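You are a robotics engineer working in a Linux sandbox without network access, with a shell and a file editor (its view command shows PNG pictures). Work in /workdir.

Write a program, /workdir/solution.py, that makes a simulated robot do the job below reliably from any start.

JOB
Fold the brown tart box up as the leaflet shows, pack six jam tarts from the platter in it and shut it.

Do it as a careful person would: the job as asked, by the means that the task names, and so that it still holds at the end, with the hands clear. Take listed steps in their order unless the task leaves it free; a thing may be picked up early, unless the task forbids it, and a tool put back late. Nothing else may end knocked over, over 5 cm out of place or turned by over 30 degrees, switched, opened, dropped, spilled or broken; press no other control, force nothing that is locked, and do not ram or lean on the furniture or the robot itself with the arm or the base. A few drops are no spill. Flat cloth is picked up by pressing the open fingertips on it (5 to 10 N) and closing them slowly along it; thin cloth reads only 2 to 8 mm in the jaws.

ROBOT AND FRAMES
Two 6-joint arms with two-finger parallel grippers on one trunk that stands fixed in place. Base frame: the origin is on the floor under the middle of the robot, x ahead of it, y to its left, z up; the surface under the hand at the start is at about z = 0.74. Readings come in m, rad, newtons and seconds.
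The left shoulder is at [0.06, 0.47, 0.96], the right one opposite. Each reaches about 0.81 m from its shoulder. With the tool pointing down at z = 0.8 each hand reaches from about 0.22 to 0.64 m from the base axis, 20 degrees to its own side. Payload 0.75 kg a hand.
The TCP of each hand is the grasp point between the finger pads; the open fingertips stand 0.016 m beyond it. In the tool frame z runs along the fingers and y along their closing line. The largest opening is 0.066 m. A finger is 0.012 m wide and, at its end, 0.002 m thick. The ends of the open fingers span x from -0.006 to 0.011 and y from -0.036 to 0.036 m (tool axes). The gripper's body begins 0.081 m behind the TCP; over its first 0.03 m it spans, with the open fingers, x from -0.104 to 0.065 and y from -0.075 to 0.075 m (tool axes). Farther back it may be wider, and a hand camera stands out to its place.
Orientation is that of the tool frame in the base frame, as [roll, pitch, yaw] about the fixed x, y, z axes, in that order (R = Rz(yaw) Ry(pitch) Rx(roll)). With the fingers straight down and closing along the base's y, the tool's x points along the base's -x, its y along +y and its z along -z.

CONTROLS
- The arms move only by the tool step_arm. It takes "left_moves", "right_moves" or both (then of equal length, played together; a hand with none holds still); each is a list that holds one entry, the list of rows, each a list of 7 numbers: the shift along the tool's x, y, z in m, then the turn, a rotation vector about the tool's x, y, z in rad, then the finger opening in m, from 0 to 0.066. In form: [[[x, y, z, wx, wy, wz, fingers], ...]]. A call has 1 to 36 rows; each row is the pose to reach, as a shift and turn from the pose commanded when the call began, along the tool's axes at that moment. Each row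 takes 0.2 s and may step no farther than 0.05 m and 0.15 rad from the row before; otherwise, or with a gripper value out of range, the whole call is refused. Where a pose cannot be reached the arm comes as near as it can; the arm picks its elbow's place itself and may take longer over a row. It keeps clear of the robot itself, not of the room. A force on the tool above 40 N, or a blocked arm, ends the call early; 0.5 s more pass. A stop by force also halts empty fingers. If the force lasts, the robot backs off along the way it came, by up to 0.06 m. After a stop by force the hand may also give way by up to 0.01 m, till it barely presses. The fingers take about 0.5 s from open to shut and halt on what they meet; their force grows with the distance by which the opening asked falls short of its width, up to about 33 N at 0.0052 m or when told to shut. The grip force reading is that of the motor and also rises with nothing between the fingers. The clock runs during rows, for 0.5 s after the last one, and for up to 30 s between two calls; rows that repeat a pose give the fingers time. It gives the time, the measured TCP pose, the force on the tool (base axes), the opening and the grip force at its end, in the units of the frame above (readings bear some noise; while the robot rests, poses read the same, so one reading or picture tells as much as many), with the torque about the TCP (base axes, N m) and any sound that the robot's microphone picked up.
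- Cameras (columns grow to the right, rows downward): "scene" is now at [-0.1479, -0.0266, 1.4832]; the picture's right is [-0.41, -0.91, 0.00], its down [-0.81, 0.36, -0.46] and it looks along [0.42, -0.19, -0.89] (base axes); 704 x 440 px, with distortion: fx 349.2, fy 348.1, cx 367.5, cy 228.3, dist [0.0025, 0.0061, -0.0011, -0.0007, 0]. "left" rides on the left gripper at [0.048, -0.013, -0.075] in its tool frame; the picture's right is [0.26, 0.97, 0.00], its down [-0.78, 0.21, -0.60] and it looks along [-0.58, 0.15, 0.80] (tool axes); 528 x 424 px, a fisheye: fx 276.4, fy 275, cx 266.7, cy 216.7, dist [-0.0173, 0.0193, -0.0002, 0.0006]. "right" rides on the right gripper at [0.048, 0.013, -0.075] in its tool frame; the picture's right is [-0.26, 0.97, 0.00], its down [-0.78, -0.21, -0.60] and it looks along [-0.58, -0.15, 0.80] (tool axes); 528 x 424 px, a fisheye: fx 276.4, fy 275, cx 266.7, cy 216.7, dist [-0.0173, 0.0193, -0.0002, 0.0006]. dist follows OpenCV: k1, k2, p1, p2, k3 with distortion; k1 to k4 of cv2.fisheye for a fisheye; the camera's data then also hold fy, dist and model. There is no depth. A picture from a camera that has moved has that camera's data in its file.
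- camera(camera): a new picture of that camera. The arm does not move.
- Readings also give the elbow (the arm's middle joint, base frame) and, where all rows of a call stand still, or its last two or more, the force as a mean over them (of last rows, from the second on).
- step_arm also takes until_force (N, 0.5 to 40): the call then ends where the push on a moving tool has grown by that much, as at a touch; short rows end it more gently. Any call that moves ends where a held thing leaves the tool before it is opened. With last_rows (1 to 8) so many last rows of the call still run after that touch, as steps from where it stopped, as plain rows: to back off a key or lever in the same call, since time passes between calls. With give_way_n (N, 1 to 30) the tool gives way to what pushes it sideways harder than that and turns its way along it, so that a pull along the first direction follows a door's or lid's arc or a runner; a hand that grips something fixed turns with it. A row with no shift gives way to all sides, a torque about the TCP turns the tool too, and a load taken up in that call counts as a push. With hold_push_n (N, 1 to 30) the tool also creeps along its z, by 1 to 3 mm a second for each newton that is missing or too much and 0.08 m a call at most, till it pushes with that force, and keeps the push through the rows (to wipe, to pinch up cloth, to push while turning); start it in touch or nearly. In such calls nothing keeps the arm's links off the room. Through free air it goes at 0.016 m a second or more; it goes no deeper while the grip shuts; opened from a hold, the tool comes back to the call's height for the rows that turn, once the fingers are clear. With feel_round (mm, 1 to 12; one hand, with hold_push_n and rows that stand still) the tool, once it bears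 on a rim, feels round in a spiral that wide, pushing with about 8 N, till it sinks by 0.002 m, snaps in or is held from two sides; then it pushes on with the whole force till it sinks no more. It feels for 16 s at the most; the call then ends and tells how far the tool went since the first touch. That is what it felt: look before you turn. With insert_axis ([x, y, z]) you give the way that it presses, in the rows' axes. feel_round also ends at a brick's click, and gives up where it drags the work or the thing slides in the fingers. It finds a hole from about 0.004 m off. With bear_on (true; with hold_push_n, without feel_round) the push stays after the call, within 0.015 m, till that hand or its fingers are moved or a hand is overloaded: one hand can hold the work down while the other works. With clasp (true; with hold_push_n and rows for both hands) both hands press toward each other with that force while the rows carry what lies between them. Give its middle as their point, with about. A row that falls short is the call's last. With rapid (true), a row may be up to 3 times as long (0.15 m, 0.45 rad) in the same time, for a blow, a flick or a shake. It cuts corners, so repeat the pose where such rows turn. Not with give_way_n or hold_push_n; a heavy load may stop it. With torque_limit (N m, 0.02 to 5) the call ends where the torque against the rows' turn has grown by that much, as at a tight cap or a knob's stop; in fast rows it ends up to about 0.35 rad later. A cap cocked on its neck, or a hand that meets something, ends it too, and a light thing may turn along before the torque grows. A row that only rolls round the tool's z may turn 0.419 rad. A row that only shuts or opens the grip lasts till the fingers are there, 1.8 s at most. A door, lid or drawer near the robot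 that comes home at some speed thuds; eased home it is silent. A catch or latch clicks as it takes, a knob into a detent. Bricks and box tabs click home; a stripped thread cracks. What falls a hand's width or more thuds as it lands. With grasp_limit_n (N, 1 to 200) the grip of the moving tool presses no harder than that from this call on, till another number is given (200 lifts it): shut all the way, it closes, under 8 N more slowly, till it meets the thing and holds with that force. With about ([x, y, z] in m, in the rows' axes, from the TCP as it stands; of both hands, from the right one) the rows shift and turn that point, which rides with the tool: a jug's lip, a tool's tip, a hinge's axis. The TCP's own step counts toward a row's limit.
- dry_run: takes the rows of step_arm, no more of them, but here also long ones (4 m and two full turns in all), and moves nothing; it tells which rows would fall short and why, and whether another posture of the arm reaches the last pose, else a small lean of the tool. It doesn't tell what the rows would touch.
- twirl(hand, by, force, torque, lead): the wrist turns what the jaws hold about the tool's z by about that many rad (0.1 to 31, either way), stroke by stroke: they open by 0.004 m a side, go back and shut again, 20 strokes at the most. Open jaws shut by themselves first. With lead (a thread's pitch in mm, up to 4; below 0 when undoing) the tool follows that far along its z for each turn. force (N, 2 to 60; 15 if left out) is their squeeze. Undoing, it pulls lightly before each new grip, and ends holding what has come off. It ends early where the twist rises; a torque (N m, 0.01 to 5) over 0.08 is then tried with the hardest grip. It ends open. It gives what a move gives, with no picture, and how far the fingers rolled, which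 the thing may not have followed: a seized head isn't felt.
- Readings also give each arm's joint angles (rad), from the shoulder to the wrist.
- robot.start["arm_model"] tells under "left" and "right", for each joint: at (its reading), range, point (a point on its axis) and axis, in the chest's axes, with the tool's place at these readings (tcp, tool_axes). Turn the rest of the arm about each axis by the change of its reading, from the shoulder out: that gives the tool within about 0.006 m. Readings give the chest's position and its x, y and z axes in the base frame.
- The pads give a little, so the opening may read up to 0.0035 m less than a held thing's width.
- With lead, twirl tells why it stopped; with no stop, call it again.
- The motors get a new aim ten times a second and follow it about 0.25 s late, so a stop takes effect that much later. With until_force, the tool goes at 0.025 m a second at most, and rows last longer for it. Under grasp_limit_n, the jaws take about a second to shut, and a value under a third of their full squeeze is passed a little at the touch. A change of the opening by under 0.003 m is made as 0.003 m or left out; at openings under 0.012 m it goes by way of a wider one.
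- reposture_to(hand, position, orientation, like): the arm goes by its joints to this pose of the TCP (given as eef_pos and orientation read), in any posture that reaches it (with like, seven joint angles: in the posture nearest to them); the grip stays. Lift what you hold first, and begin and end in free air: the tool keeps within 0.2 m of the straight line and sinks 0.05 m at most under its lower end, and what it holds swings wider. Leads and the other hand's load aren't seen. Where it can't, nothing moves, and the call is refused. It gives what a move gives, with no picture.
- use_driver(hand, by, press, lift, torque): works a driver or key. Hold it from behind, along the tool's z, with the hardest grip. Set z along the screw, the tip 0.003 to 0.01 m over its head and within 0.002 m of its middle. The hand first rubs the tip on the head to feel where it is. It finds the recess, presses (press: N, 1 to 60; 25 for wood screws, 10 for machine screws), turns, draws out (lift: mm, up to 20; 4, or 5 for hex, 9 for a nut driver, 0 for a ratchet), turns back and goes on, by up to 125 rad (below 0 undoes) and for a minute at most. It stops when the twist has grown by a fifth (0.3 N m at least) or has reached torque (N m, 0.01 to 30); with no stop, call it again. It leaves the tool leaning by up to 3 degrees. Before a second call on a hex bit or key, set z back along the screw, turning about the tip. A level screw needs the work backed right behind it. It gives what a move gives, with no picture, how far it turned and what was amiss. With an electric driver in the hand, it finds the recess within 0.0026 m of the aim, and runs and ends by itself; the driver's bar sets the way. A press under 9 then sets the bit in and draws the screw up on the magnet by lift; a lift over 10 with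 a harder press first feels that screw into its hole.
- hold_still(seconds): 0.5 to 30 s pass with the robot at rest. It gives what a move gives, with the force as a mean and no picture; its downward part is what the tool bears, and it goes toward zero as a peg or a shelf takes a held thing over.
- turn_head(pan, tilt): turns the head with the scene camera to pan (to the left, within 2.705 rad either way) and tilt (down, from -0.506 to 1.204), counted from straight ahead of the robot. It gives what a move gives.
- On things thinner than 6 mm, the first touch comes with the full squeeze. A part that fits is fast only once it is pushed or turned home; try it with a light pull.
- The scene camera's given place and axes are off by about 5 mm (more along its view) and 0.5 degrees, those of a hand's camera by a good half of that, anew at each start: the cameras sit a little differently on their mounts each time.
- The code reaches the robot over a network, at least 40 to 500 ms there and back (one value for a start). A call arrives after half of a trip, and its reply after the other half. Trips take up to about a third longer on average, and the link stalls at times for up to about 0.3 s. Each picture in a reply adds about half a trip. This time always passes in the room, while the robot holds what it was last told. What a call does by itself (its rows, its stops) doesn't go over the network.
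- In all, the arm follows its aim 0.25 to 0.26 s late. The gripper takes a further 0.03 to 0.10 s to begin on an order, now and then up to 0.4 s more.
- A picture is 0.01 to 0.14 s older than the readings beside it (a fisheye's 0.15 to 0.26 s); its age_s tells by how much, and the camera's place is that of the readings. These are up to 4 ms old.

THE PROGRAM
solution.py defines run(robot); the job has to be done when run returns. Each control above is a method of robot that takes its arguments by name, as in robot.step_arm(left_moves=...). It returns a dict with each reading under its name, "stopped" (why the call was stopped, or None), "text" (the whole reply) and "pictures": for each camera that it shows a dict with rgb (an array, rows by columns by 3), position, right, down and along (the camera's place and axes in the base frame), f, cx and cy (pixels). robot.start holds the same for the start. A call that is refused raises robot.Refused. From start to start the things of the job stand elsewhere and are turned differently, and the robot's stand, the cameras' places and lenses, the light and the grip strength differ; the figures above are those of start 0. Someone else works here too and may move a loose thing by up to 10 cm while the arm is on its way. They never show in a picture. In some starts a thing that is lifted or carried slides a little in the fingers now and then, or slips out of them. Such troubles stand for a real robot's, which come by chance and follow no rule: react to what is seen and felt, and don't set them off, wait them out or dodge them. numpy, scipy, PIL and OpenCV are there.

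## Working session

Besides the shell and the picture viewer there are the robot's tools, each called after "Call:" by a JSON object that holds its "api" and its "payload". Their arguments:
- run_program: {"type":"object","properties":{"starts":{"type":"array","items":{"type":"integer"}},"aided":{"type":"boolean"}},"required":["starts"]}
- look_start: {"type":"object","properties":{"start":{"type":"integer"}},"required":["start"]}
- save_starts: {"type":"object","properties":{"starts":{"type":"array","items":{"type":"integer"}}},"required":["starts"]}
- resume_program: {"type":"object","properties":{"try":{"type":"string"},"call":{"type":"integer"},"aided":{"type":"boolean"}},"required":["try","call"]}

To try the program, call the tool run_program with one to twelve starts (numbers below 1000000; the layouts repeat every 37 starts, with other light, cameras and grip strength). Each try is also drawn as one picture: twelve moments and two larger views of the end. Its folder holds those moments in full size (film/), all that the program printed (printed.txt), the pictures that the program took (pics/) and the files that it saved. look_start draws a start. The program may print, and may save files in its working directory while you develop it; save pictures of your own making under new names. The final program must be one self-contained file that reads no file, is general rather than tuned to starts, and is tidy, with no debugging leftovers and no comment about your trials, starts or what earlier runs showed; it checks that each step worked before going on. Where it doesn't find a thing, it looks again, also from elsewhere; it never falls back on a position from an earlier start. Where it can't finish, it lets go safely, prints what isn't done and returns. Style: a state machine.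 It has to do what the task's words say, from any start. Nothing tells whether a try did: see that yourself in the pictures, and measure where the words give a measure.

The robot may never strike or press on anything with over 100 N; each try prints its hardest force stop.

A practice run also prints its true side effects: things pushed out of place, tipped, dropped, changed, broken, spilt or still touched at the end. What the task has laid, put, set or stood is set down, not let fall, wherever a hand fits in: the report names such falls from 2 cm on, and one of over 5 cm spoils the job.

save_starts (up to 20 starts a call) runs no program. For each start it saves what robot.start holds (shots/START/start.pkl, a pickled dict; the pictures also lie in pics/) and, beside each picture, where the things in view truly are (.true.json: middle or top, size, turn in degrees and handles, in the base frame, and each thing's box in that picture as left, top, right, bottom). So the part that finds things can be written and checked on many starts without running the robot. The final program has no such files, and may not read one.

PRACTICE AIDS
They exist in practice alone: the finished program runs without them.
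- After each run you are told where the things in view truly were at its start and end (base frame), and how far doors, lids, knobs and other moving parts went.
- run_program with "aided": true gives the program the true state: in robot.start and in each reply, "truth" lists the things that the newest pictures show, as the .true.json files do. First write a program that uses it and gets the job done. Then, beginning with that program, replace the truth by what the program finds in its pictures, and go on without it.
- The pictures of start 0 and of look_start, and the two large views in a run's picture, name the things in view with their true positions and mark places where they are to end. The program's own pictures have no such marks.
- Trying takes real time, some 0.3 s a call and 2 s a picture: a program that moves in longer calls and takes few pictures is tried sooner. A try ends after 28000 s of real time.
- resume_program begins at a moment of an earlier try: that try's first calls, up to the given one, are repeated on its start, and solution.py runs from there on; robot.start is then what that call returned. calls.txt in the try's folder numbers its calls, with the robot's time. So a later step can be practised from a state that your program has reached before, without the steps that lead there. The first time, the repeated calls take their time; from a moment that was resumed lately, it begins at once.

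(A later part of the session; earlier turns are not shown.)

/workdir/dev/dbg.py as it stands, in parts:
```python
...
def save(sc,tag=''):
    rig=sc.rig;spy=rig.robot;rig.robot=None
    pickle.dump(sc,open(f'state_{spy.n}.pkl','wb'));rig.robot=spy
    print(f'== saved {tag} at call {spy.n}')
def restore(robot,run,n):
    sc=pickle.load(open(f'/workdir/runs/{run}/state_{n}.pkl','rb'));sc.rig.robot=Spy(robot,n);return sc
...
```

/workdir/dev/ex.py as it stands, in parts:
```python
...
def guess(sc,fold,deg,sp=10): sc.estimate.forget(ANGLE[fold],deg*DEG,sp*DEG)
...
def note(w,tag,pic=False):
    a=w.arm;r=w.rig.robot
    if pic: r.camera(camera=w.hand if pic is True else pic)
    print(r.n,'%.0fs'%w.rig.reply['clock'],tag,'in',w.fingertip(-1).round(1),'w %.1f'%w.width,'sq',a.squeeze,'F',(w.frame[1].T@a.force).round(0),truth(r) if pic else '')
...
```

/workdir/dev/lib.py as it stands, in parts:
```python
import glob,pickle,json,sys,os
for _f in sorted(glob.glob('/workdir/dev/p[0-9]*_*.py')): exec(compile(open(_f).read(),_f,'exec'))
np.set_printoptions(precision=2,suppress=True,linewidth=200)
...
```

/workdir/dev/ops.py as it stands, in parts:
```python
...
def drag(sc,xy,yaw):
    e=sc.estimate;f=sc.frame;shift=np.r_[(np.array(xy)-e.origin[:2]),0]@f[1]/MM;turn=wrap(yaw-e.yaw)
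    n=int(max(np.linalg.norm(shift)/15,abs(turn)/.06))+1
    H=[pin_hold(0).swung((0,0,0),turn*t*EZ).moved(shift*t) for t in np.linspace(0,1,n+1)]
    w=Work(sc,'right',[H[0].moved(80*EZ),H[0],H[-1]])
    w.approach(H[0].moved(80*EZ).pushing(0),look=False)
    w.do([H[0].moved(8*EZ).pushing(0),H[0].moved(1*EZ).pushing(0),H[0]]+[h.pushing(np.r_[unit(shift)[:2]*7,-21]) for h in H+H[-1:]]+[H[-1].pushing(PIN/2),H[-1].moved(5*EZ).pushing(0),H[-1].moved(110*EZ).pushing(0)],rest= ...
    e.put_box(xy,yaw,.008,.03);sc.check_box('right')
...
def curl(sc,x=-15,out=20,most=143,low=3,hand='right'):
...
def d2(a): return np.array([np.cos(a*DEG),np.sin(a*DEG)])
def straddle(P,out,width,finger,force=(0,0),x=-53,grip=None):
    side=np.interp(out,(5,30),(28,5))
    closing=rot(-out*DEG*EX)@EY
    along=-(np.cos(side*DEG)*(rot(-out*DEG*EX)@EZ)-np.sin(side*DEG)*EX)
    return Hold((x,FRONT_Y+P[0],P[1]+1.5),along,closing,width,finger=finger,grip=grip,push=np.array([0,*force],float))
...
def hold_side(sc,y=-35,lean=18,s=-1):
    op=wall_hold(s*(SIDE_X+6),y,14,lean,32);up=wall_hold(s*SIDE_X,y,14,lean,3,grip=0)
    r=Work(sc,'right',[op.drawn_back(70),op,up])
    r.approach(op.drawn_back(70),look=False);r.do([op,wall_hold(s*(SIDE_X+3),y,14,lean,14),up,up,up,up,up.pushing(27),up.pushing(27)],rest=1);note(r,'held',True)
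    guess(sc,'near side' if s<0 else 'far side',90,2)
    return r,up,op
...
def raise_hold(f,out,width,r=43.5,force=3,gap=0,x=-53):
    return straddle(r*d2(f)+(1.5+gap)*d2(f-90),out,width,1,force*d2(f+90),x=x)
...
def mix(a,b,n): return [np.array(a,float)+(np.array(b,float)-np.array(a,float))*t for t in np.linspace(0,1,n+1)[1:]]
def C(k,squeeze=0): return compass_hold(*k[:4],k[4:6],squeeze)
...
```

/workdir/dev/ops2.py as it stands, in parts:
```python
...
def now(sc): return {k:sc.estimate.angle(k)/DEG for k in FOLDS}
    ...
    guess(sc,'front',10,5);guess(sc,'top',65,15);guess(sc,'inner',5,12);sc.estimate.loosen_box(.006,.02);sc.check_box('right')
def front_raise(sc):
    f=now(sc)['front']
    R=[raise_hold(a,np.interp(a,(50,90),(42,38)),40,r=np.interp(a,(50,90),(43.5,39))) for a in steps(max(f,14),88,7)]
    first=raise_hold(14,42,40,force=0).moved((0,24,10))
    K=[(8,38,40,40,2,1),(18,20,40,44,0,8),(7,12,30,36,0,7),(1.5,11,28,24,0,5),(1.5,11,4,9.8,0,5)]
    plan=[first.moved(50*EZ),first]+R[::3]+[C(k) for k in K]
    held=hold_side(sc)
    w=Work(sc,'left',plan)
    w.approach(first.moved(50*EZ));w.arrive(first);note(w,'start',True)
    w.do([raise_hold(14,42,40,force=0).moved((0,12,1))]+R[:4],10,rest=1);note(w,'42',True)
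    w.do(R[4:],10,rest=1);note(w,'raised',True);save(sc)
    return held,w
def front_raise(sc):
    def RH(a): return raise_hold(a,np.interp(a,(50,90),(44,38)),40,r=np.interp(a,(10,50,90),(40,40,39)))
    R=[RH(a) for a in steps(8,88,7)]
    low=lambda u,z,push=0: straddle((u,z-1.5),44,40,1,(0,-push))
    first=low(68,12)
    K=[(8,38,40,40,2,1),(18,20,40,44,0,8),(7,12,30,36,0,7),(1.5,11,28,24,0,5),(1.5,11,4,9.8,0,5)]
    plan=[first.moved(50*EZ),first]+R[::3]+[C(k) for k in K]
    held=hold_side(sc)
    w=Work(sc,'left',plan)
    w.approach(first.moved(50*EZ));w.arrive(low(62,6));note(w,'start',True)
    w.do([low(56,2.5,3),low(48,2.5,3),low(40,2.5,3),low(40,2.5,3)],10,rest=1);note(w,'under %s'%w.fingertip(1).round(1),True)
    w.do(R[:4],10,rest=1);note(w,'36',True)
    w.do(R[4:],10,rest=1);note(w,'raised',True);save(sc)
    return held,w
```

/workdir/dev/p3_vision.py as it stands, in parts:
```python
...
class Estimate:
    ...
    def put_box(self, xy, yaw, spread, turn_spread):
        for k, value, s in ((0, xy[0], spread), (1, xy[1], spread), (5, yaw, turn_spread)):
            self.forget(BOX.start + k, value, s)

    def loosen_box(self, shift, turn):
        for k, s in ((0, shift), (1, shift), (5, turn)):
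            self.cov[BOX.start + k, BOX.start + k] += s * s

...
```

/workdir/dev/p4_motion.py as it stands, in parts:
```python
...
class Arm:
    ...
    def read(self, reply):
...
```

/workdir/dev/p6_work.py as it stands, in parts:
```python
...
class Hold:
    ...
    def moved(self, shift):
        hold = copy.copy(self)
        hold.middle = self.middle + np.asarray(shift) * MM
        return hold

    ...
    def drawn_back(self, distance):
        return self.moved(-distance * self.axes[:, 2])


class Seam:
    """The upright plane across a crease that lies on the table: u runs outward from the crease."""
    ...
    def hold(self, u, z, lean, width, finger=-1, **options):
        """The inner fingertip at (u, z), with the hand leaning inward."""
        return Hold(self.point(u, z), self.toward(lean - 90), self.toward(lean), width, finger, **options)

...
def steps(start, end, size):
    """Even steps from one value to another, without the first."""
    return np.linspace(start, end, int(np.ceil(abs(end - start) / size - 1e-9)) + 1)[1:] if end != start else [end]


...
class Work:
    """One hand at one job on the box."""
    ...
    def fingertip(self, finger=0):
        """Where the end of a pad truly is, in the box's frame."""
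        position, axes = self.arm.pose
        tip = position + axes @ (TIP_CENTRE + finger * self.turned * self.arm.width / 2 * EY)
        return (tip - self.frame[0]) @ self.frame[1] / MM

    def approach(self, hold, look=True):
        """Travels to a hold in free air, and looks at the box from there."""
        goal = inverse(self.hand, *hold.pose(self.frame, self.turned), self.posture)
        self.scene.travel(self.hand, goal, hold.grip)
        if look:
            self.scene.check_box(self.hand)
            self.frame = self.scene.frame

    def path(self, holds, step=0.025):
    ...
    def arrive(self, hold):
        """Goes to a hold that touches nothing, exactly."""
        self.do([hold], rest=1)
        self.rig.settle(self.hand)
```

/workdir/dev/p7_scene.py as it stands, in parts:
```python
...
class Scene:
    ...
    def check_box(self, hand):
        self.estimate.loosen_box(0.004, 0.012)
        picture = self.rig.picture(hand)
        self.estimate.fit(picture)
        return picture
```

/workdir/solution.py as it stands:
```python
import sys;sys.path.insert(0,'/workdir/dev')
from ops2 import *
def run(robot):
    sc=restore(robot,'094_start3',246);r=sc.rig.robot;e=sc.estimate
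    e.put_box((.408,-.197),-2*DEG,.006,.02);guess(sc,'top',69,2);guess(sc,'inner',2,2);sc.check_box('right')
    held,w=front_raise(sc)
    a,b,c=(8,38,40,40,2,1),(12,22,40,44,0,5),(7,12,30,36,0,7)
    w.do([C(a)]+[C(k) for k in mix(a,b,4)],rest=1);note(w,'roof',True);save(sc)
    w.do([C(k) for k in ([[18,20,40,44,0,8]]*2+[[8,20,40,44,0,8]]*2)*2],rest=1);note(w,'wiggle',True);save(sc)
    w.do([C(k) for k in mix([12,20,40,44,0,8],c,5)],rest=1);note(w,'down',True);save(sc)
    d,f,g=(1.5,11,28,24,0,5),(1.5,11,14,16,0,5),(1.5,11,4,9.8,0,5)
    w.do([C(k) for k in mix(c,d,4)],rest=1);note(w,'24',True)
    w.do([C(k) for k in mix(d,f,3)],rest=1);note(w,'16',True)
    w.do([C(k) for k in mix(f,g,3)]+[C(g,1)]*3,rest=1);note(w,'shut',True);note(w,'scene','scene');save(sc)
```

Call:
{"api": "resume_program", "payload": {"try": "094_start3", "call": 246, "aided": true}}

```text
start 3: the program ran to its end; ended at 440 s after 27 calls; force stops 0; side effects: tart box front is still touched; tart box right side is still touched; tart box right front ear is still touched; tart box inner is still touched; picture: runs/096_start3/film.png
truly, at the start (base frame, m): brown tart box middle [0.439, -0.214, 0.742], turned 173.0 degrees; jam tart middle [0.573, 0.11, 0.761], turned 18.0 degrees; brown tart box inside top [0.438, -0.215, 0.743], turned 173.0 degrees; jam tart middle [0.577, 0.196, 0.761], turned 42.0 degrees; jam tart middle [0.566, 0.018, 0.761], turned 32.0 degrees; jam tart middle [0.491, 0.204, 0.761], turned 78.0 degrees; jam tart middle [0.486, 0.11, 0.761], turned 1.0 degrees; jam tart middle [0.483, 0.027, 0.761], turned 43.0 degrees; brown tart box front wall middle [0.454, -0.091, 0.742], turned to -0.1 degrees (shut 90.0, open 0.0); brown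 tart box right front ear middle [0.338, -0.074, 0.742], turned to 0.0 degrees (shut 90.0, open 0.0); brown tart box wall top middle [0.458, -0.067, 0.742], turned to -0.0 degrees (shut 90.0, open 0.0); brown tart box right side middle [0.321, -0.198, 0.742], turned to 0.0 degrees (shut 90.0, open 0.0); brown tart box inner wall middle [0.461, -0.042, 0.742], turned to -0.0 degrees (shut 90.0, open 0.0); brown tart box left front ear middle [0.572, -0.104, 0.742], turned to 0.0 degrees (shut 90.0, open 0.0); brown tart box left side middle [0.556, -0.229, 0.742], turned to 0.0 degrees (shut 90.0, open 0.0); platter middle [0.529, 0.111, 0.745], turned -3.0 degrees
truly, at the end (base frame, m): brown tart box middle [0.412, -0.198, 0.742], turned 177.0 degrees; jam tart middle [0.574, 0.114, 0.761], turned 17.0 degrees; brown tart box inside top [0.412, -0.199, 0.743], turned 177.0 degrees; jam tart middle [0.579, 0.2, 0.761], turned 41.0 degrees; jam tart middle [0.565, 0.023, 0.761], turned 31.0 degrees; jam tart middle [0.493, 0.209, 0.761], turned 77.0 degrees; jam tart middle [0.487, 0.116, 0.761], turned 1.0 degrees; jam tart middle [0.483, 0.033, 0.761], turned 43.0 degrees; brown tart box right front ear middle [0.348, -0.095, 0.764], turned to 88.5 degrees (shut 90.0, open 0.0); brown tart box right side middle [0.316, -0.192, 0.763], turned to 88.6 degrees (shut 90.0, open 0.0); brown tart box front wall middle [0.419, -0.092, 0.763], turned to 77.5 degrees (shut 90.0, open 0.0); brown tart box wall top middle [0.419, -0.088, 0.787], turned to 32.9 degrees (shut 90.0, open 0.0); brown tart box inner wall middle [0.418, -0.096, 0.81], turned to -3.0 degrees (shut 90.0, open 0.0); brown tart box back wall middle [0.405, -0.319, 0.751], turned to 25.3 degrees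 (shut 90.0, open 0.0); brown tart box left front ear middle [0.497, -0.102, 0.771], turned to 84.2 degrees (shut 90.0, open 0.0); brown tart box right lid wing middle [0.29, -0.423, 0.799], turned to 0.0 degrees (shut 90.0, open 0.0)
truly, parts that move: brown tart box front wall turns from 90 (shut) to 0 (open) degrees: -0.1 at the start, -0.1 to 77.5 on the way, 77.5 at the end; brown tart box right front ear turns from 90 (shut) to 0 (open) degrees: 0 at the start, 0 to 88.5 on the way, 88.5 at the end; brown tart box wall top turns from 90 (shut) to 0 (open) degrees: -0 at the start, -0 to 69.2 on the way, 32.9 at the end; brown tart box right side turns from 90 (shut) to 0 (open) degrees: 0 at the start, 0 to 89.4 on the way, 88.6 at the end; brown tart box inner wall turns from 90 (shut) to 0 (open) degrees: -0 at the start, -3 to 1.4 on the way, -3 at the end; brown tart box left front ear turns from 90 (shut) to 0 (open) degrees: 0 at the start, 0 to 84.2 on the way, 84.2 at the end; brown tart box left side turns from 90 (shut) to 0 (open) degrees: 0 at the start, 0 to 71.4 on the way, 71.4 at the end; brown tart box right back ear turns from 90 (shut) to 0 (open) degrees: 90 at the start, 90 to 90 on the way, 90 at the end
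.6 top=69.0 front=7.5 back=25.3 far front ear=67.1 box=[0.413, -0.2] -4.0 tilt 0
256 420s under [-47.8 147.5   1. ] in [-47.5 118.6  28.7] w 40.0 sq 0.0 F [-3.  7.  5.] near front ear=71.4 inner=1.2 top=67.9 near side=89.4 near back ear=90.0 front=8.6 back=25.3 far front ear=67.1 box=[0.413, -0.2] -4.0 tilt 0
258 422s 36 in [-53.9 108.5  45.5] w 40.5 sq 1.9 F [ 2.  0. -6.] near front ear=77.2 near side=86.3 inner=1.2 near back ear=90.0 top=67.9 front=27.2 back=25.3 box=[0.413, -0.199] -4.0 tilt 0
260 425s raised in [-50.7  75.8  65.7] w 40.0 sq 4.0 F [-6. 11.  4.] near front ear=88.5 inner=-2.8 near side=88.5 near back ear=90.0 top=28.8 front=77.3 back=25.4 box=[0.415, -0.201] -5.0 tilt 0
== saved  at call 260
262 428s roof in [-53.5  84.8  41.8] w 44.0 sq 0.1 F [0. 1. 0.] near front ear=84.6 near side=88.8 near back ear=90.0 top=52.1 front=39.6 inner=-1.3 back=25.4 far front ear=67.5 box=[0.415, -0.201] -5.0 tilt 0
== saved  at call 262
264 431s wiggle in [-55.3  81.5  37.1] w 44.0 sq 0.1 F [-3.  5.  1.] near front ear=84.4 near side=88.8 near back ear=90.0 front=38.4 top=52.2 inner=-1.3 back=25.4 far front ear=67.5 box=[0.415, -0.201] -5.0 tilt 0
== saved  at call 264
266 433s down in [-55.1  83.1  20.5] w 36.0 sq 0.1 F [-4.  5.  1.] near front ear=84.4 near side=88.8 near back ear=90.0 front=38.8 top=52.2 inner=-1.3 back=25.4 far front ear=67.5 box=[0.415, -0.201] -5.0 tilt 0
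== saved  at call 266
268 435s 24 in [-54.8  82.9  17.8] w 24.0 sq 1.0 F [ 0. -1.  1.] near front ear=86.2 near side=88.4 near back ear=90.0 front=54.4 top=48.7 inner=-1.0 back=25.4 box=[0.415, -0.2] -4.0 tilt 0
   ! 269 step_arm ['stopped in row 4 (left hand): the held thing left the tool; the commanded pose is now the measured one']
270 437s 16 in [-51.3  88.1  14.1] w 17.5 sq 1.2 F [1. 0. 1.] near front ear=87.3 near side=88.6 near back ear=90.0 front=64.6 top=42.7 inner=-1.3 back=25.3 far front ear=78.3 box=[0.415, -0.2] -4.0 tilt 0
   ! 271 step_arm ['stopped in row 3 (left hand): the held thing left the tool; the commanded pose is now the measured one']
272 440s shut in [-53.8  91.4  10.3] w 12.3 sq 2.1 F [-1.  4. -1.] near front ear=88.2 near side=88.7 near back ear=90.0 front=73.6 top=39.1 inner=-1.2 back=25.3 far front ear=82.5 box=[0.413, -0.198] -4.0 tilt 0
273 440s scene in [-53.8  91.4  10.3] w 12.3 sq 2.1 F [-1.  4. -1.] near front ear=88.5 near side=88.6 front=77.5 top=33.0 inner=-3.0 back=25.3 far front ear=84.2 box=[0.412, -0.198] -3.0 tilt 0
== saved  at call 273
```

```bash
cd /workdir; python - <<'E'
s=open('dev/ops2.py').read()
i=s.rindex('def front_raise')
t=s[i:].replace("(44,38)),40,r=","(44,38)),57,r=").replace("straddle((u,z-1.5),44,40,1","straddle((u,z-1.5),44,57,1")
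open('dev/ops2.py','w').write(s[:i]+t)
E
sed -i "s/w.do(\[C(a)\]+/w.do([C((3,39,38,44,2,1)),C(a)]+/" solution.py
```

```text
(no output)
```

Call:
{"api": "resume_program", "payload": {"try": "094_start3", "call": 246, "aided": true}}

```text
start 3: the program ran to its end; ended at 445 s after 31 calls; force stops 0; side effects: tart box front is still touched; tart box inner is still touched; tart box right side is still touched; picture: runs/097_start3/film.png
truly, at the start (base frame, m): brown tart box middle [0.439, -0.214, 0.742], turned 173.0 degrees; jam tart middle [0.573, 0.11, 0.761], turned 18.0 degrees; brown tart box inside top [0.438, -0.215, 0.743], turned 173.0 degrees; jam tart middle [0.577, 0.196, 0.761], turned 42.0 degrees; jam tart middle [0.566, 0.018, 0.761], turned 32.0 degrees; jam tart middle [0.491, 0.204, 0.761], turned 78.0 degrees; jam tart middle [0.486, 0.11, 0.761], turned 1.0 degrees; jam tart middle [0.483, 0.027, 0.761], turned 43.0 degrees; brown tart box front wall middle [0.454, -0.091, 0.742], turned to -0.1 degrees (shut 90.0, open 0.0); brown tart box right front ear middle [0.338, -0.074, 0.742], turned to 0.0 degrees (shut 90.0, open 0.0); brown tart box wall top middle [0.458, -0.067, 0.742], turned to -0.0 degrees (shut 90.0, open 0.0); brown tart box right side middle [0.321, -0.198, 0.742], turned to 0.0 degrees (shut 90.0, open 0.0); brown tart box inner wall middle [0.461, -0.042, 0.742], turned to -0.0 degrees (shut 90.0, open 0.0); brown tart box left front ear middle [0.572, -0.104, 0.742], turned to 0.0 degrees (shut 90.0, open 0.0); brown tart box left side middle [0.556, -0.229, 0.742], turned to 0.0 degrees (shut 90.0, open 0.0); platter middle [0.529, 0.111, 0.745], turned -3.0 degrees
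truly, at the end (base frame, m): brown tart box middle [0.416, -0.203, 0.742], turned 175.0 degrees; jam tart middle [0.574, 0.114, 0.761], turned 17.0 degrees; brown tart box inside top [0.416, -0.205, 0.743], turned 175.0 degrees; jam tart middle [0.579, 0.2, 0.761], turned 41.0 degrees; jam tart middle [0.565, 0.023, 0.761], turned 31.0 degrees; jam tart middle [0.493, 0.209, 0.761], turned 77.0 degrees; jam tart middle [0.487, 0.116, 0.761], turned 1.0 degrees; jam tart middle [0.483, 0.033, 0.761], turned 43.0 degrees; brown tart box right front ear middle [0.341, -0.12, 0.763], turned to 143.9 degrees (shut 90.0, open 0.0); brown tart box inner wall middle [0.423, -0.107, 0.784], turned to 37.7 degrees (shut 90.0, open 0.0); brown tart box wall top middle [0.425, -0.083, 0.781], turned to 80.0 degrees (shut 90.0, open 0.0); brown tart box front wall middle [0.425, -0.091, 0.76], turned to 60.4 degrees (shut 90.0, open 0.0); brown tart box right side middle [0.319, -0.195, 0.763], turned to 89.5 degrees (shut 90.0, open 0.0); brown tart box back wall middle [0.406, -0.324, 0.751], turned to 25.4 degrees (shut 90.0, open 0.0); brown tart box left front ear middle [0.502, -0.134, 0.763], turned to 143.9 degrees (shut 90.0, open 0.0); brown tart box left side middle [0.512, -0.211, 0.763], turned to 89.1 degrees (shut 90.0, open 0.0)
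truly, parts that move: brown tart box front wall turns from 90 (shut) to 0 (open) degrees: -0.1 at the start, -0.1 to 83.8 on the way, 60.4 at the end; brown tart box right front ear turns from 90 (shut) to 0 (open) degrees: 0 at the start, 0 to 145.9 on the way, 143.9 at the end; brown tart box wall top turns from 90 (shut) to 0 (open) degrees: -0 at the start, -0 to 105.7 on the way, 80 at the end; brown tart box right side turns from 90 (shut) to 0 (open) degrees: 0 at the start, 0 to 89.8 on the way, 89.5 at the end; brown tart box inner wall turns from 90 (shut) to 0 (open) degrees: -0 at the start, -0 to 37.7 on the way, 37.7 at the end; brown tart box left front ear turns from 90 (shut) to 0 (open) degrees: 0 at the start, 0 to 145.7 on the way, 143.9 at the end; brown tart box left side turns from 90 (shut) to 0 (open) degrees: 0 at the start, 0 to 89.1 on the way, 89.1 at the end; brown tart box right back ear turns from 90 (shut) to 0 (open) degrees: 90 at the start, 90 to 90 on the way, 90 at the end
front ear=67.1 box=[0.412, -0.2] -4.0 tilt 0
258 423s start in [-52.  121.8  45.9] w 57.0 sq 0.1 F [-3.  2.  2.] near front ear=66.7 near side=89.3 inner=1.3 near back ear=90.0 top=69.0 front=7.5 back=25.3 far front ear=67.1 box=[0.413, -0.199] -4.0 tilt 0
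260 425s under [-43.2 147.7   5.1] in [-42.9 106.7  44.8] w 57.0 sq 0.0 F [-5. 10.  9.] near front ear=66.7 inner=1.3 top=69.0 near side=89.3 near back ear=90.0 front=7.5 back=25.3 far front ear=67.1 box=[0.413, -0.199] -4.0 tilt 0
262 427s 36 in [-47.7 101.1  53.5] w 58.0 sq 3.3 F [ 1.  5. -6.] near front ear=68.1 inner=1.3 near side=85.2 near back ear=90.0 top=69.0 front=18.5 back=25.3 far front ear=67.1 box=[0.413, -0.199] -4.0 tilt 0
264 430s raised in [-45.1  64.6  76.9] w 57.5 sq 1.4 F [-3. 10.  2.] inner=0.9 near front ear=89.0 near side=88.1 near back ear=90.0 top=61.6 front=83.8 back=25.4 box=[0.415, -0.201] -5.0 tilt 0
== saved  at call 264
266 432s roof in [-43.1  86.2  55.6] w 48.8 sq 31.8 F [-6. 11. 12.] near front ear=85.7 inner=6.2 top=105.1 near side=88.7 near back ear=90.0 front=47.8 back=25.4 far back ear=88.2 box=[0.415, -0.202] -5.0 tilt 0
== saved  at call 266
268 435s wiggle in [-44.3  83.3  52.7] w 47.8 sq 20.9 F [-8. 18. 15.] near front ear=99.0 inner=8.5 top=105.7 near side=89.8 near back ear=90.0 front=50.3 back=25.4 far back ear=88.2 box=[0.415, -0.202] -4.0 tilt 0
== saved  at call 268
270 438s down in [-41.9  75.8  46.9] w 48.0 sq 32.6 F [-8. 17. 18.] near front ear=127.4 inner=14.2 top=100.3 near side=89.7 near back ear=90.0 front=55.0 back=25.4 far front ear=128.3 box=[0.416, -0.204] -5.0 tilt 0
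== saved  at call 270
272 440s 24 in [-41.3  74.4  45.4] w 48.3 sq 33.2 F [-9. 19. 20.] near front ear=135.0 inner=14.2 top=100.1 near side=89.6 near back ear=90.0 front=56.3 back=25.4 far front ear=134.8 box=[0.416, -0.204] -5.0 tilt 0
274 441s 16 in [-37.7  73.4  32.9] w 49.0 sq 33.1 F [-1.  8. 11.] near front ear=144.1 inner=14.4 top=99.5 near side=89.8 front=58.1 near back ear=90.0 back=25.4 far front ear=143.5 box=[0.417, -0.204] -5.0 tilt 0
276 444s shut in [-37.5  76.3  24.4] w 47.5 sq 31.8 F [2. 4. 6.] near front ear=145.3 inner=36.8 top=80.8 front=60.4 near side=89.6 near back ear=90.0 back=25.4 far front ear=145.2 box=[0.416, -0.203] -5.0 tilt 0
277 444s scene in [-37.5  76.3  24.4] w 47.5 sq 31.8 F [2. 4. 6.] near front ear=144.5 inner=37.4 top=80.3 front=60.4 near side=89.5 back=25.4 far front ear=144.4 far side=89.1 box=[0.416, -0.203] -5.0 tilt 0
== saved  at call 277
```

```bash
cd /workdir; python - <<'E'
s=open('dev/ops2.py').read()
i=s.rindex('def front_raise')
t=s[i:].replace("np.interp(a,(50,90),(44,38)),57","np.interp(a,(20,70),(44,51)),57")
open('dev/ops2.py','w').write(s[:i]+t)
E
cat > solution.py <<'E'
import sys;sys.path.insert(0,'/workdir/dev')
from ops2 import *
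def run(robot):
    sc=restore(robot,'094_start3',246);r=sc.rig.robot;e=sc.estimate
    e.put_box((.408,-.197),-2*DEG,.006,.02);guess(sc,'top',69,2);guess(sc,'inner',2,2);sc.check_box('right')
    held,w=front_raise(sc)
    o=(3,39,51,42,2,1);a,b,c=(7,34,44,42,2,2),(10,20,40,42,0,5),(7,12,30,36,0,7)
    w.do([C(o)]*3+[C(k) for k in mix(o,a,3)],rest=1);note(w,'touch',True)
    w.do([C(k) for k in mix(a,b,4)],rest=1);note(w,'roof',True);save(sc)
    w.do([C(k) for k in ([[16,18,40,42,0,8]]*2+[[8,18,40,42,0,8]]*2)*2],rest=1);note(w,'wiggle',True);save(sc)
    w.do([C(k) for k in mix([10,18,40,42,0,8],c,5)],rest=1);note(w,'down',True);save(sc)
    d,f,g=(1.5,11,28,24,0,5),(1.5,11,14,16,0,5),(1.5,11,4,9.8,0,5)
    w.do([C(k) for k in mix(c,d,4)],rest=1);note(w,'24',True)
    w.do([C(k) for k in mix(d,f,3)],rest=1);note(w,'16',True)
    w.do([C(k) for k in mix(f,g,3)]+[C(g,1)]*3,rest=1);note(w,'shut',True);note(w,'scene','scene');save(sc)
E
```

```text
(no output)
```

Call:
{"api": "resume_program", "payload": {"try": "094_start3", "call": 246, "aided": true}}

```text
start 3: the program ran to its end; ended at 450 s after 31 calls; force stops 0; side effects: tart box front is still touched; tart box inner is still touched; tart box right side is still touched; picture: runs/098_start3/film.png
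truly, at the start (base frame, m): brown tart box middle [0.439, -0.214, 0.742], turned 173.0 degrees; jam tart middle [0.573, 0.11, 0.761], turned 18.0 degrees; brown tart box inside top [0.438, -0.215, 0.743], turned 173.0 degrees; jam tart middle [0.577, 0.196, 0.761], turned 42.0 degrees; jam tart middle [0.566, 0.018, 0.761], turned 32.0 degrees; jam tart middle [0.491, 0.204, 0.761], turned 78.0 degrees; jam tart middle [0.486, 0.11, 0.761], turned 1.0 degrees; jam tart middle [0.483, 0.027, 0.761], turned 43.0 degrees; brown tart box front wall middle [0.454, -0.091, 0.742], turned to -0.1 degrees (shut 90.0, open 0.0); brown tart box right front ear middle [0.338, -0.074, 0.742], turned to 0.0 degrees (shut 90.0, open 0.0); brown tart box wall top middle [0.458, -0.067, 0.742], turned to -0.0 degrees (shut 90.0, open 0.0); brown tart box right side middle [0.321, -0.198, 0.742], turned to 0.0 degrees (shut 90.0, open 0.0); brown tart box inner wall middle [0.461, -0.042, 0.742], turned to -0.0 degrees (shut 90.0, open 0.0); brown tart box left front ear middle [0.572, -0.104, 0.742], turned to 0.0 degrees (shut 90.0, open 0.0); brown tart box left side middle [0.556, -0.229, 0.742], turned to 0.0 degrees (shut 90.0, open 0.0); platter middle [0.529, 0.111, 0.745], turned -3.0 degrees
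truly, at the end (base frame, m): brown tart box middle [0.418, -0.207, 0.741], turned 174.0 degrees; jam tart middle [0.574, 0.114, 0.761], turned 17.0 degrees; brown tart box inside top [0.418, -0.209, 0.743], turned 174.0 degrees; jam tart middle [0.579, 0.2, 0.761], turned 41.0 degrees; jam tart middle [0.565, 0.023, 0.761], turned 31.0 degrees; jam tart middle [0.493, 0.209, 0.761], turned 77.0 degrees; jam tart middle [0.487, 0.116, 0.761], turned 1.0 degrees; jam tart middle [0.483, 0.033, 0.761], turned 43.0 degrees; brown tart box right front ear middle [0.359, -0.108, 0.763], turned to 102.7 degrees (shut 90.0, open 0.0); brown tart box right side middle [0.323, -0.197, 0.763], turned to 90.8 degrees (shut 90.0, open 0.0); brown tart box right back ear middle [0.336, -0.297, 0.763], turned to 90.0 degrees (shut 90.0, open 0.0); brown tart box wall top middle [0.43, -0.106, 0.785], turned to 87.7 degrees (shut 90.0, open 0.0); brown tart box inner wall middle [0.427, -0.129, 0.782], turned to 17.7 degrees (shut 90.0, open 0.0); brown tart box front wall middle [0.43, -0.104, 0.763], turned to 84.2 degrees (shut 90.0, open 0.0); brown tart box back wall middle [0.405, -0.328, 0.751], turned to 25.3 degrees (shut 90.0, open 0.0); brown tart box left back ear middle [0.478, -0.314, 0.762], turned to 88.2 degrees (shut 90.0, open 0.0)
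truly, parts that move: brown tart box front wall turns from 90 (shut) to 0 (open) degrees: -0.1 at the start, -0.1 to 84.2 on the way, 84.2 at the end; brown tart box right front ear turns from 90 (shut) to 0 (open) degrees: 0 at the start, 0 to 102.7 on the way, 102.7 at the end; brown tart box wall top turns from 90 (shut) to 0 (open) degrees: -0 at the start, -0 to 97.3 on the way, 87.7 at the end; brown tart box right side turns from 90 (shut) to 0 (open) degrees: 0 at the start, 0 to 91.1 on the way, 90.8 at the end; brown tart box inner wall turns from 90 (shut) to 0 (open) degrees: -0 at the start, -0 to 17.7 on the way, 17.7 at the end; brown tart box left front ear turns from 90 (shut) to 0 (open) degrees: 0 at the start, 0 to 96 on the way, 96 at the end; brown tart box left side turns from 90 (shut) to 0 (open) degrees: 0 at the start, 0 to 71.4 on the way, 71.4 at the end; brown tart box right back ear turns from 90 (shut) to 0 (open) degrees: 90 at the start, 90 to 90 on the way, 90 at the end
3 far front ear=67.1 box=[0.413, -0.2] -4.0 tilt 0
258 422s under [-44.4 147.7   5.5] in [-43.4 106.9  45.3] w 57.0 sq 0.0 F [-5. 12. 10.] near front ear=66.7 inner=1.3 top=69.0 near side=89.3 near back ear=90.0 front=7.5 back=25.3 far front ear=67.1 box=[0.413, -0.199] -4.0 tilt 0
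260 424s 36 in [-47.6 102.5  54.4] w 57.8 sq 2.6 F [ 5. -0. -7.] near front ear=67.9 inner=1.3 near side=85.6 near back ear=90.0 top=69.0 front=17.4 back=25.3 far front ear=67.1 box=[0.413, -0.199] -4.0 tilt 0
262 427s raised in [-42.2  75.5  84.5] w 57.5 sq 1.8 F [-2.  9.  3.] near front ear=88.5 inner=1.1 near side=88.1 top=63.4 near back ear=90.0 front=79.1 back=25.4 box=[0.416, -0.202] -5.0 tilt 0
== saved  at call 262
264 430s touch in [-47.1  80.7  65.9] w 42.5 sq 0.2 F [-1.  5.  2.] near front ear=88.7 near side=88.4 near back ear=90.0 top=71.4 inner=1.1 front=80.6 back=25.3 far back ear=88.2 box=[0.416, -0.202] -5.0 tilt 0
266 432s roof in [-47.6  78.5  55. ] w 43.0 sq 1.7 F [-2.  2.  6.] near front ear=88.6 near side=88.5 top=88.7 near back ear=90.0 inner=3.2 front=78.6 back=25.3 far back ear=88.2 box=[0.416, -0.202] -5.0 tilt 0
== saved  at call 266
268 435s wiggle in [-47.9  78.1  48.4] w 42.8 sq 1.4 F [-2.  5.  8.] near front ear=98.4 near side=90.1 top=97.3 near back ear=90.0 inner=5.5 front=78.5 back=25.3 far back ear=88.2 box=[0.416, -0.202] -5.0 tilt 0
== saved  at call 268
270 437s down in [-48.3  75.5  45.9] w 38.0 sq 6.9 F [-9. 17. 18.] near front ear=100.8 near side=91.0 top=94.2 near back ear=90.0 inner=11.0 front=80.9 back=25.3 far back ear=88.2 box=[0.416, -0.203] -5.0 tilt 0
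== saved  at call 270
272 439s 24 in [-46.7  74.4  45.1] w 37.2 sq 31.3 F [-7. 16. 20.] near front ear=101.0 near side=91.1 near back ear=90.0 top=93.4 inner=12.0 front=81.3 back=25.3 far back ear=88.2 box=[0.417, -0.205] -6.0 tilt 0
274 442s 16 in [-45.6  74.5  43.9] w 35.2 sq 33.5 F [-8. 16. 21.] near front ear=101.4 near side=91.0 near back ear=90.0 top=91.7 inner=13.9 front=82.0 back=25.3 far back ear=88.2 box=[0.418, -0.207] -6.0 tilt 0
276 449s shut in [-46.   74.   43.1] w 34.0 sq 32.7 F [-6. 11. 20.] near front ear=102.6 near side=90.8 near back ear=90.0 top=87.8 inner=17.6 front=84.2 back=25.3 far back ear=88.2 box=[0.418, -0.207] -6.0 tilt 0
277 449s scene in [-46.   74.   43.1] w 34.0 sq 32.7 F [-6. 11. 20.] near front ear=102.7 near side=90.8 near back ear=90.0 top=87.8 inner=17.6 front=84.2 back=25.3 far back ear=88.2 box=[0.418, -0.207] -6.0 tilt 0
== saved  at call 277
```

```bash
cd /workdir
cat >> dev/ops2.py <<'E'
def front_raise(sc):
    def RH(a): return raise_hold(a,np.interp(a,(20,80),(44,58)),57,r=41,force=np.interp(a,(20,88),(3,5)))
    f=now(sc)['front']
    R=[RH(a) for a in steps(f-4,88,7)]
    low=lambda u,z,push=0: straddle((u,z-1.5),44,57,1,(0,-push))
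    first=low(68,14)
    K=[(8,38,58,40,2,1),(18,20,40,44,0,8),(7,12,30,36,0,7),(1.5,11,28,24,0,5),(1.5,11,4,9.8,0,5)]
    plan=[first.moved(50*EZ),first]+R[::3]+[C(k) for k in K]
    held=hold_side(sc)
    w=Work(sc,'left',plan)
    w.approach(first.moved(50*EZ));w.arrive(low(64,7));note(w,'start %s'%w.fingertip(1).round(1),True)
    w.do([low(56,6),low(48,6),low(41,6),low(41,6)],10,rest=1);note(w,'under %s'%w.fingertip(1).round(1),True)
    w.do(R[:4],10,rest=1);note(w,'36',True)
    w.do(R[4:],10,rest=1);note(w,'raised %s'%w.fingertip(1).round(1),True);save(sc)
    return held,w
E
cat > solution.py <<'E'
import sys;sys.path.insert(0,'/workdir/dev')
from ops2 import *
def run(robot):
    sc=restore(robot,'092_start3',229);r=sc.rig.robot;e=sc.estimate
    curl(sc,most=118);save(sc)
    drag(sc,(.402,-.186),-3*DEG);save(sc)
    held,w=front_raise(sc)
    o=(3,40,58,42,3,1);a,b,c=(6,32,48,42,2,2),(10,20,40,42,0,5),(7,12,30,36,0,7)
    w.do([C(o)]*3+[C(k) for k in mix(o,a,3)],rest=1);note(w,'touch',True)
    w.do([C(k) for k in mix(a,b,4)],rest=1);note(w,'roof',True);save(sc)
    w.do([C(k) for k in ([[16,18,40,42,0,8]]*2+[[8,18,40,42,0,8]]*2)*2],rest=1);note(w,'wiggle',True);save(sc)
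    w.do([C(k) for k in mix([10,18,40,42,0,8],c,5)],rest=1);note(w,'down',True);save(sc)
    d,f,g=(1.5,11,28,24,0,5),(1.5,11,14,16,0,5),(1.5,11,4,9.8,0,5)
    w.do([C(k) for k in mix(c,d,4)],rest=1);note(w,'24',True)
    w.do([C(k) for k in mix(d,f,3)],rest=1);note(w,'16',True)
    w.do([C(k) for k in mix(f,g,3)]+[C(g,1)]*3,rest=1);note(w,'shut',True);note(w,'scene','scene');save(sc)
E
```

```text
(no output)
```

Call:
{"api": "resume_program", "payload": {"try": "092_start3", "call": 229, "aided": true}}

```text
start 3: the program crashed; ended at 376 s after 0 calls; force stops 0; side effects: none; picture: runs/099_start3/film.png
truly, at the start (base frame, m): brown tart box middle [0.439, -0.214, 0.742], turned 173.0 degrees; jam tart middle [0.573, 0.11, 0.761], turned 18.0 degrees; brown tart box inside top [0.438, -0.215, 0.743], turned 173.0 degrees; jam tart middle [0.577, 0.196, 0.761], turned 42.0 degrees; jam tart middle [0.566, 0.018, 0.761], turned 32.0 degrees; jam tart middle [0.491, 0.204, 0.761], turned 78.0 degrees; jam tart middle [0.486, 0.11, 0.761], turned 1.0 degrees; jam tart middle [0.483, 0.027, 0.761], turned 43.0 degrees; brown tart box front wall middle [0.454, -0.091, 0.742], turned to -0.1 degrees (shut 90.0, open 0.0); brown tart box right front ear middle [0.338, -0.074, 0.742], turned to 0.0 degrees (shut 90.0, open 0.0); brown tart box wall top middle [0.458, -0.067, 0.742], turned to -0.0 degrees (shut 90.0, open 0.0); brown tart box right side middle [0.321, -0.198, 0.742], turned to 0.0 degrees (shut 90.0, open 0.0); brown tart box inner wall middle [0.461, -0.042, 0.742], turned to -0.0 degrees (shut 90.0, open 0.0); brown tart box left front ear middle [0.572, -0.104, 0.742], turned to 0.0 degrees (shut 90.0, open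 0.0); brown tart box left side middle [0.556, -0.229, 0.742], turned to 0.0 degrees (shut 90.0, open 0.0); platter middle [0.529, 0.111, 0.745], turned -3.0 degrees
truly, at the end (base frame, m): brown tart box middle [0.414, -0.262, 0.741], turned 175.0 degrees; jam tart middle [0.574, 0.114, 0.761], turned 17.0 degrees; brown tart box inside top [0.414, -0.264, 0.743], turned 175.0 degrees; jam tart middle [0.579, 0.2, 0.761], turned 41.0 degrees; jam tart middle [0.565, 0.023, 0.761], turned 31.0 degrees; jam tart middle [0.493, 0.209, 0.761], turned 77.0 degrees; jam tart middle [0.487, 0.116, 0.761], turned 1.0 degrees; jam tart middle [0.483, 0.033, 0.761], turned 43.0 degrees; brown tart box left side middle [0.517, -0.27, 0.762], turned to 71.4 degrees (shut 90.0, open 0.0); brown tart box right side middle [0.312, -0.253, 0.762], turned to 73.1 degrees (shut 90.0, open 0.0); brown tart box left back ear middle [0.486, -0.367, 0.77], turned to 88.2 degrees (shut 90.0, open 0.0); brown tart box right back ear middle [0.327, -0.353, 0.769], turned to 90.0 degrees (shut 90.0, open 0.0); brown tart box left front ear middle [0.502, -0.16, 0.77], turned to 66.9 degrees (shut 90.0, open 0.0); brown tart box back wall middle [0.404, -0.383, 0.751], turned to 25.7 degrees (shut 90.0, open 0.0); brown tart box front wall middle [0.424, -0.141, 0.749], turned to 21.1 degrees (shut 90.0, open 0.0); brown tart box right front ear middle [0.344, -0.145, 0.769], turned to 63.3 degrees (shut 90.0, open 0.0)
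truly, parts that move: brown tart box front wall turns from 90 (shut) to 0 (open) degrees: -0.1 at the start, -0.1 to 21.1 on the way, 21.1 at the end; brown tart box right front ear turns from 90 (shut) to 0 (open) degrees: 0 at the start, 0 to 63.3 on the way, 63.3 at the end; brown tart box wall top turns from 90 (shut) to 0 (open) degrees: -0 at the start, -0 to 0.3 on the way, 0.3 at the end; brown tart box right side turns from 90 (shut) to 0 (open) degrees: 0 at the start, 0 to 73.3 on the way, 73.1 at the end; brown tart box inner wall turns from 90 (shut) to 0 (open) degrees: -0 at the start, -0 to 0.1 on the way, 0.1 at the end; brown tart box left front ear turns from 90 (shut) to 0 (open) degrees: 0 at the start, 0 to 67 on the way, 66.9 at the end; brown tart box left side turns from 90 (shut) to 0 (open) degrees: 0 at the start, 0 to 71.4 on the way, 71.4 at the end; brown tart box right back ear turns from 90 (shut) to 0 (open) degrees: 90 at the start, 90 to 90 on the way, 90 at the end
Traceback (most recent call last):
  File "solution.py", line 5, in run
    curl(sc,most=118);save(sc)
    ~~~~^^^^^^^^^^^^^
  File "/workdir/dev/ops.py", line 165, in curl
    w=Work(sc,hand,[first.drawn_back(50),first,grip(90,c,r,3),grip(most,down,r,3)])
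  File "/workdir/dev/p6_work.py", line 103, in __init__
    raise Trouble(f"the {hand} hand can't work where the box stands")
lib.Trouble: the right hand can't work where the box stands
```

```bash
cd /workdir; cat >> dev/ops2.py <<'E'
def curl(sc,x=-10,out=12,most=33,r=52):
    seam=Seam(x,FRONT_Y,EY);P=25
    def H(f,lean,w,gap=0,push=0,grip=None):
        p=r*d2(f)+(2+gap)*d2(f+90)
        return seam.hold(p[0],p[1]+1.5,lean,w,push=push,grip=grip)
    def span():
        rel=(now(sc)['front']+out)*DEG
        return (91.1-r)*np.cos(rel)+3*np.sin(rel)
    def first(gap): return H(now(sc)['front'],-out,min(66,span()+12),gap)
    w=Work(sc,'right',[first(0).drawn_back(55),first(0),H(0,0,13),H(0,most,4)])
    w.approach(first(0).drawn_back(55));f=now(sc)['front'];w.arrive(first(1));note(w,'start %.1f'%span(),True)
    s=span()
    w.do([H(f,-out,s-1)]*2+[H(f*(1-t),-out*(1-t),s-1-6*t,push=10*t) for t in np.linspace(0,1,7)[1:]]+[H(0,0,s-7,push=P)]*2,7,rest=1);note(w,'pinned',True)
    held=w.width
    w.do([H(0,a,held-a*.1,push=P,grip=held-10) for a in steps(0,20,4)],6,rest=1);note(w,'rolled',True);held=w.width
    w.do([H(0,20*(1-t),held+(7-held)*t,push=P) for t in np.linspace(0,1,7)[1:]],rest=1);note(w,'closed',True)
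    w.do([H(0,a,np.interp(a,(0,most),(7,5)),push=P) for a in steps(0,most,5)],rest=1);note(w,'most',True)
    w.do([H(0,a,np.interp(a,(0,most),(24,5)),push=P) for a in steps(most,0,7)]+[H(0,0,32,push=P/2),H(0,0,40,4),H(0,0,40,90)],rest=1)
    guess(sc,'front',8,4);guess(sc,'top',2,3);guess(sc,'inner',55,10);sc.estimate.loosen_box(.006,.02);sc.check_box('right')
E
sed -i 's/curl(sc,most=118)/curl(sc)/' solution.py; sed -i 's/R=\[RH(a) for a in steps(f-4,88,7)\]/R=[RH(a) for a in steps(8,88,7)]/; s/w.do(\[low(56,6),low(48,6),low(41,6),low(41,6)\]/w.do([low(56,4),low(48,4),low(40,4),low(40,4)]/' dev/ops2.py
```

```text
(no output)
```

Call:
{"api": "resume_program", "payload": {"try": "092_start3", "call": 229, "aided": true}}

```text
start 3: the program crashed; ended at 396 s after 15 calls; force stops 1, the hardest at 43 N; side effects: tart box inner is still touched; picture: runs/100_start3/film.png
truly, at the start (base frame, m): brown tart box middle [0.439, -0.214, 0.742], turned 173.0 degrees; jam tart middle [0.573, 0.11, 0.761], turned 18.0 degrees; brown tart box inside top [0.438, -0.215, 0.743], turned 173.0 degrees; jam tart middle [0.577, 0.196, 0.761], turned 42.0 degrees; jam tart middle [0.566, 0.018, 0.761], turned 32.0 degrees; jam tart middle [0.491, 0.204, 0.761], turned 78.0 degrees; jam tart middle [0.486, 0.11, 0.761], turned 1.0 degrees; jam tart middle [0.483, 0.027, 0.761], turned 43.0 degrees; brown tart box front wall middle [0.454, -0.091, 0.742], turned to -0.1 degrees (shut 90.0, open 0.0); brown tart box right front ear middle [0.338, -0.074, 0.742], turned to 0.0 degrees (shut 90.0, open 0.0); brown tart box wall top middle [0.458, -0.067, 0.742], turned to -0.0 degrees (shut 90.0, open 0.0); brown tart box right side middle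 [0.321, -0.198, 0.742], turned to 0.0 degrees (shut 90.0, open 0.0); brown tart box inner wall middle [0.461, -0.042, 0.742], turned to -0.0 degrees (shut 90.0, open 0.0); brown tart box left front ear middle [0.572, -0.104, 0.742], turned to 0.0 degrees (shut 90.0, open 0.0); brown tart box left side middle [0.556, -0.229, 0.742], turned to 0.0 degrees (shut 90.0, open 0.0); platter middle [0.529, 0.111, 0.745], turned -3.0 degrees
truly, at the end (base frame, m): brown tart box middle [0.421, -0.248, 0.741], turned 176.0 degrees; jam tart middle [0.574, 0.114, 0.761], turned 17.0 degrees; brown tart box inside top [0.421, -0.25, 0.743], turned 176.0 degrees; jam tart middle [0.579, 0.2, 0.761], turned 41.0 degrees; jam tart middle [0.565, 0.023, 0.761], turned 31.0 degrees; jam tart middle [0.493, 0.209, 0.761], turned 77.0 degrees; jam tart middle [0.487, 0.116, 0.761], turned 1.0 degrees; jam tart middle [0.483, 0.033, 0.761], turned 43.0 degrees; brown tart box inner wall middle [0.43, -0.103, 0.763], turned to 97.6 degrees (shut 90.0, open 0.0); brown tart box wall top middle [0.43, -0.1, 0.742], turned to 9.8 degrees (shut 90.0, open 0.0); brown tart box front wall middle [0.429, -0.125, 0.742], turned to 0.3 degrees (shut 90.0, open 0.0); brown tart box right front ear middle [0.349, -0.132, 0.769], turned to 63.3 degrees (shut 90.0, open 0.0); brown tart box left front ear middle [0.507, -0.144, 0.77], turned to 66.8 degrees (shut 90.0, open 0.0); brown tart box right side middle [0.318, -0.241, 0.762], turned to 73.1 degrees (shut 90.0, open 0.0); brown tart box left side middle [0.524, -0.255, 0.762], turned to 71.4 degrees (shut 90.0, open 0.0); brown tart box right back ear middle [0.335, -0.341, 0.769], turned to 90.0 degrees (shut 90.0, open 0.0)
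truly, parts that move: brown tart box front wall turns from 90 (shut) to 0 (open) degrees: -0.1 at the start, -0.1 to 21.1 on the way, 0.3 at the end; brown tart box right front ear turns from 90 (shut) to 0 (open) degrees: 0 at the start, 0 to 63.3 on the way, 63.3 at the end; brown tart box wall top turns from 90 (shut) to 0 (open) degrees: -0 at the start, -0 to 9.8 on the way, 9.8 at the end; brown tart box right side turns from 90 (shut) to 0 (open) degrees: 0 at the start, 0 to 73.3 on the way, 73.1 at the end; brown tart box inner wall turns from 90 (shut) to 0 (open) degrees: -0 at the start, -0 to 97.6 on the way, 97.6 at the end; brown tart box left front ear turns from 90 (shut) to 0 (open) degrees: 0 at the start, 0 to 67 on the way, 66.8 at the end; brown tart box left side turns from 90 (shut) to 0 (open) degrees: 0 at the start, 0 to 71.4 on the way, 71.4 at the end; brown tart box right back ear turns from 90 (shut) to 0 (open) degrees: 90 at the start, 90 to 90 on the way, 90 at the end
   look 231 0.64 [ 413.05 -253.4 ] -3.9 {'front': 20.7, 'back': 31.0, 'lid': -7.4, 'far side': 76.7, 'far front ear': 67.0, 'far back ear': 87.4, 'near side': 73.1, 'near front ear': 65.7, 'near back ear': 90.1} | top=0.3 front=21.1 near front ear=63.3 far front ear=66.9 near side=73.1 far side=71.4 box=[0.414, -0.262] -5.0 tilt 0
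237 386s start 34.5 in [-10.4 149.2  22.1] w 46.7 sq 0.0 F [1. 1. 1.] top=0.3 front=20.8 near front ear=63.3 far front ear=66.9 near side=73.1 far side=71.4 box=[0.414, -0.262] -5.0 tilt 0
239 389s pinned in [ -9.8 152.3   5.9] w 32.0 sq 7.0 F [ 2.  3. 15.] inner=21.1 top=8.2 near front ear=63.3 far front ear=66.9 near side=73.1 far side=71.4 box=[0.413, -0.264] -5.0 tilt 0
241 391s rolled in [ -9.7 151.9   5.8] w 32.0 sq 6.9 F [-1. -3. 21.] inner=45.1 top=3.7 near front ear=63.3 far front ear=66.9 near side=73.1 far side=71.4 box=[0.413, -0.264] -5.0 tilt 0
243 394s closed in [ -9.2 159.9  14.1] w 18.0 sq 28.1 F [ 0.  5. 18.] inner=45.3 top=1.4 near front ear=63.3 far front ear=66.9 near side=73.1 far side=71.4 box=[0.413, -0.264] -5.0 tilt 0
   ! 244 step_arm ['stopped in row 8 (right hand): the force on the tool passed its limit at 43 N (the readings are from after the stop); the commanded pose is now the measured one']
Traceback (most recent call last):
  File "solution.py", line 5, in run
    curl(sc);save(sc)
    ~~~~^^^^
  File "/workdir/dev/ops2.py", line 292, in curl
    w.do([H(0,a,np.interp(a,(0,most),(7,5)),push=P) for a in steps(0,most,5)],rest=1);note(w,'most',True)
    ~~~~^^^^^^^^^^^^^^^^^^^^^^^^^^^^^^^^^^^^^^^^^^^^^^^^^^^^^^^^^^^^^^^^^^^^^^^^^^^^^
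  File "/workdir/dev/p6_work.py", line 140, in do
    raise Trouble(f"the {self.hand} hand was stopped ({stopped})")
lib.Trouble: the right hand was stopped (stopped in row 8 (right hand): the force on the tool passed its limit at 43 N (the readings are from after the stop); the commanded pose is now the measured one)
```

```bash
cd /workdir; python - <<'E'
s=open('dev/ops2.py').read()
open('dev/ops2.py','w').write(s[:s.rindex('def curl')])
E
sed -i 's/    curl(sc);save(sc)/    drag(sc,(.42,-.28),-3*DEG);curl(sc,x=-30,most=118);save(sc)/' solution.py
```

```text
(no output)
```

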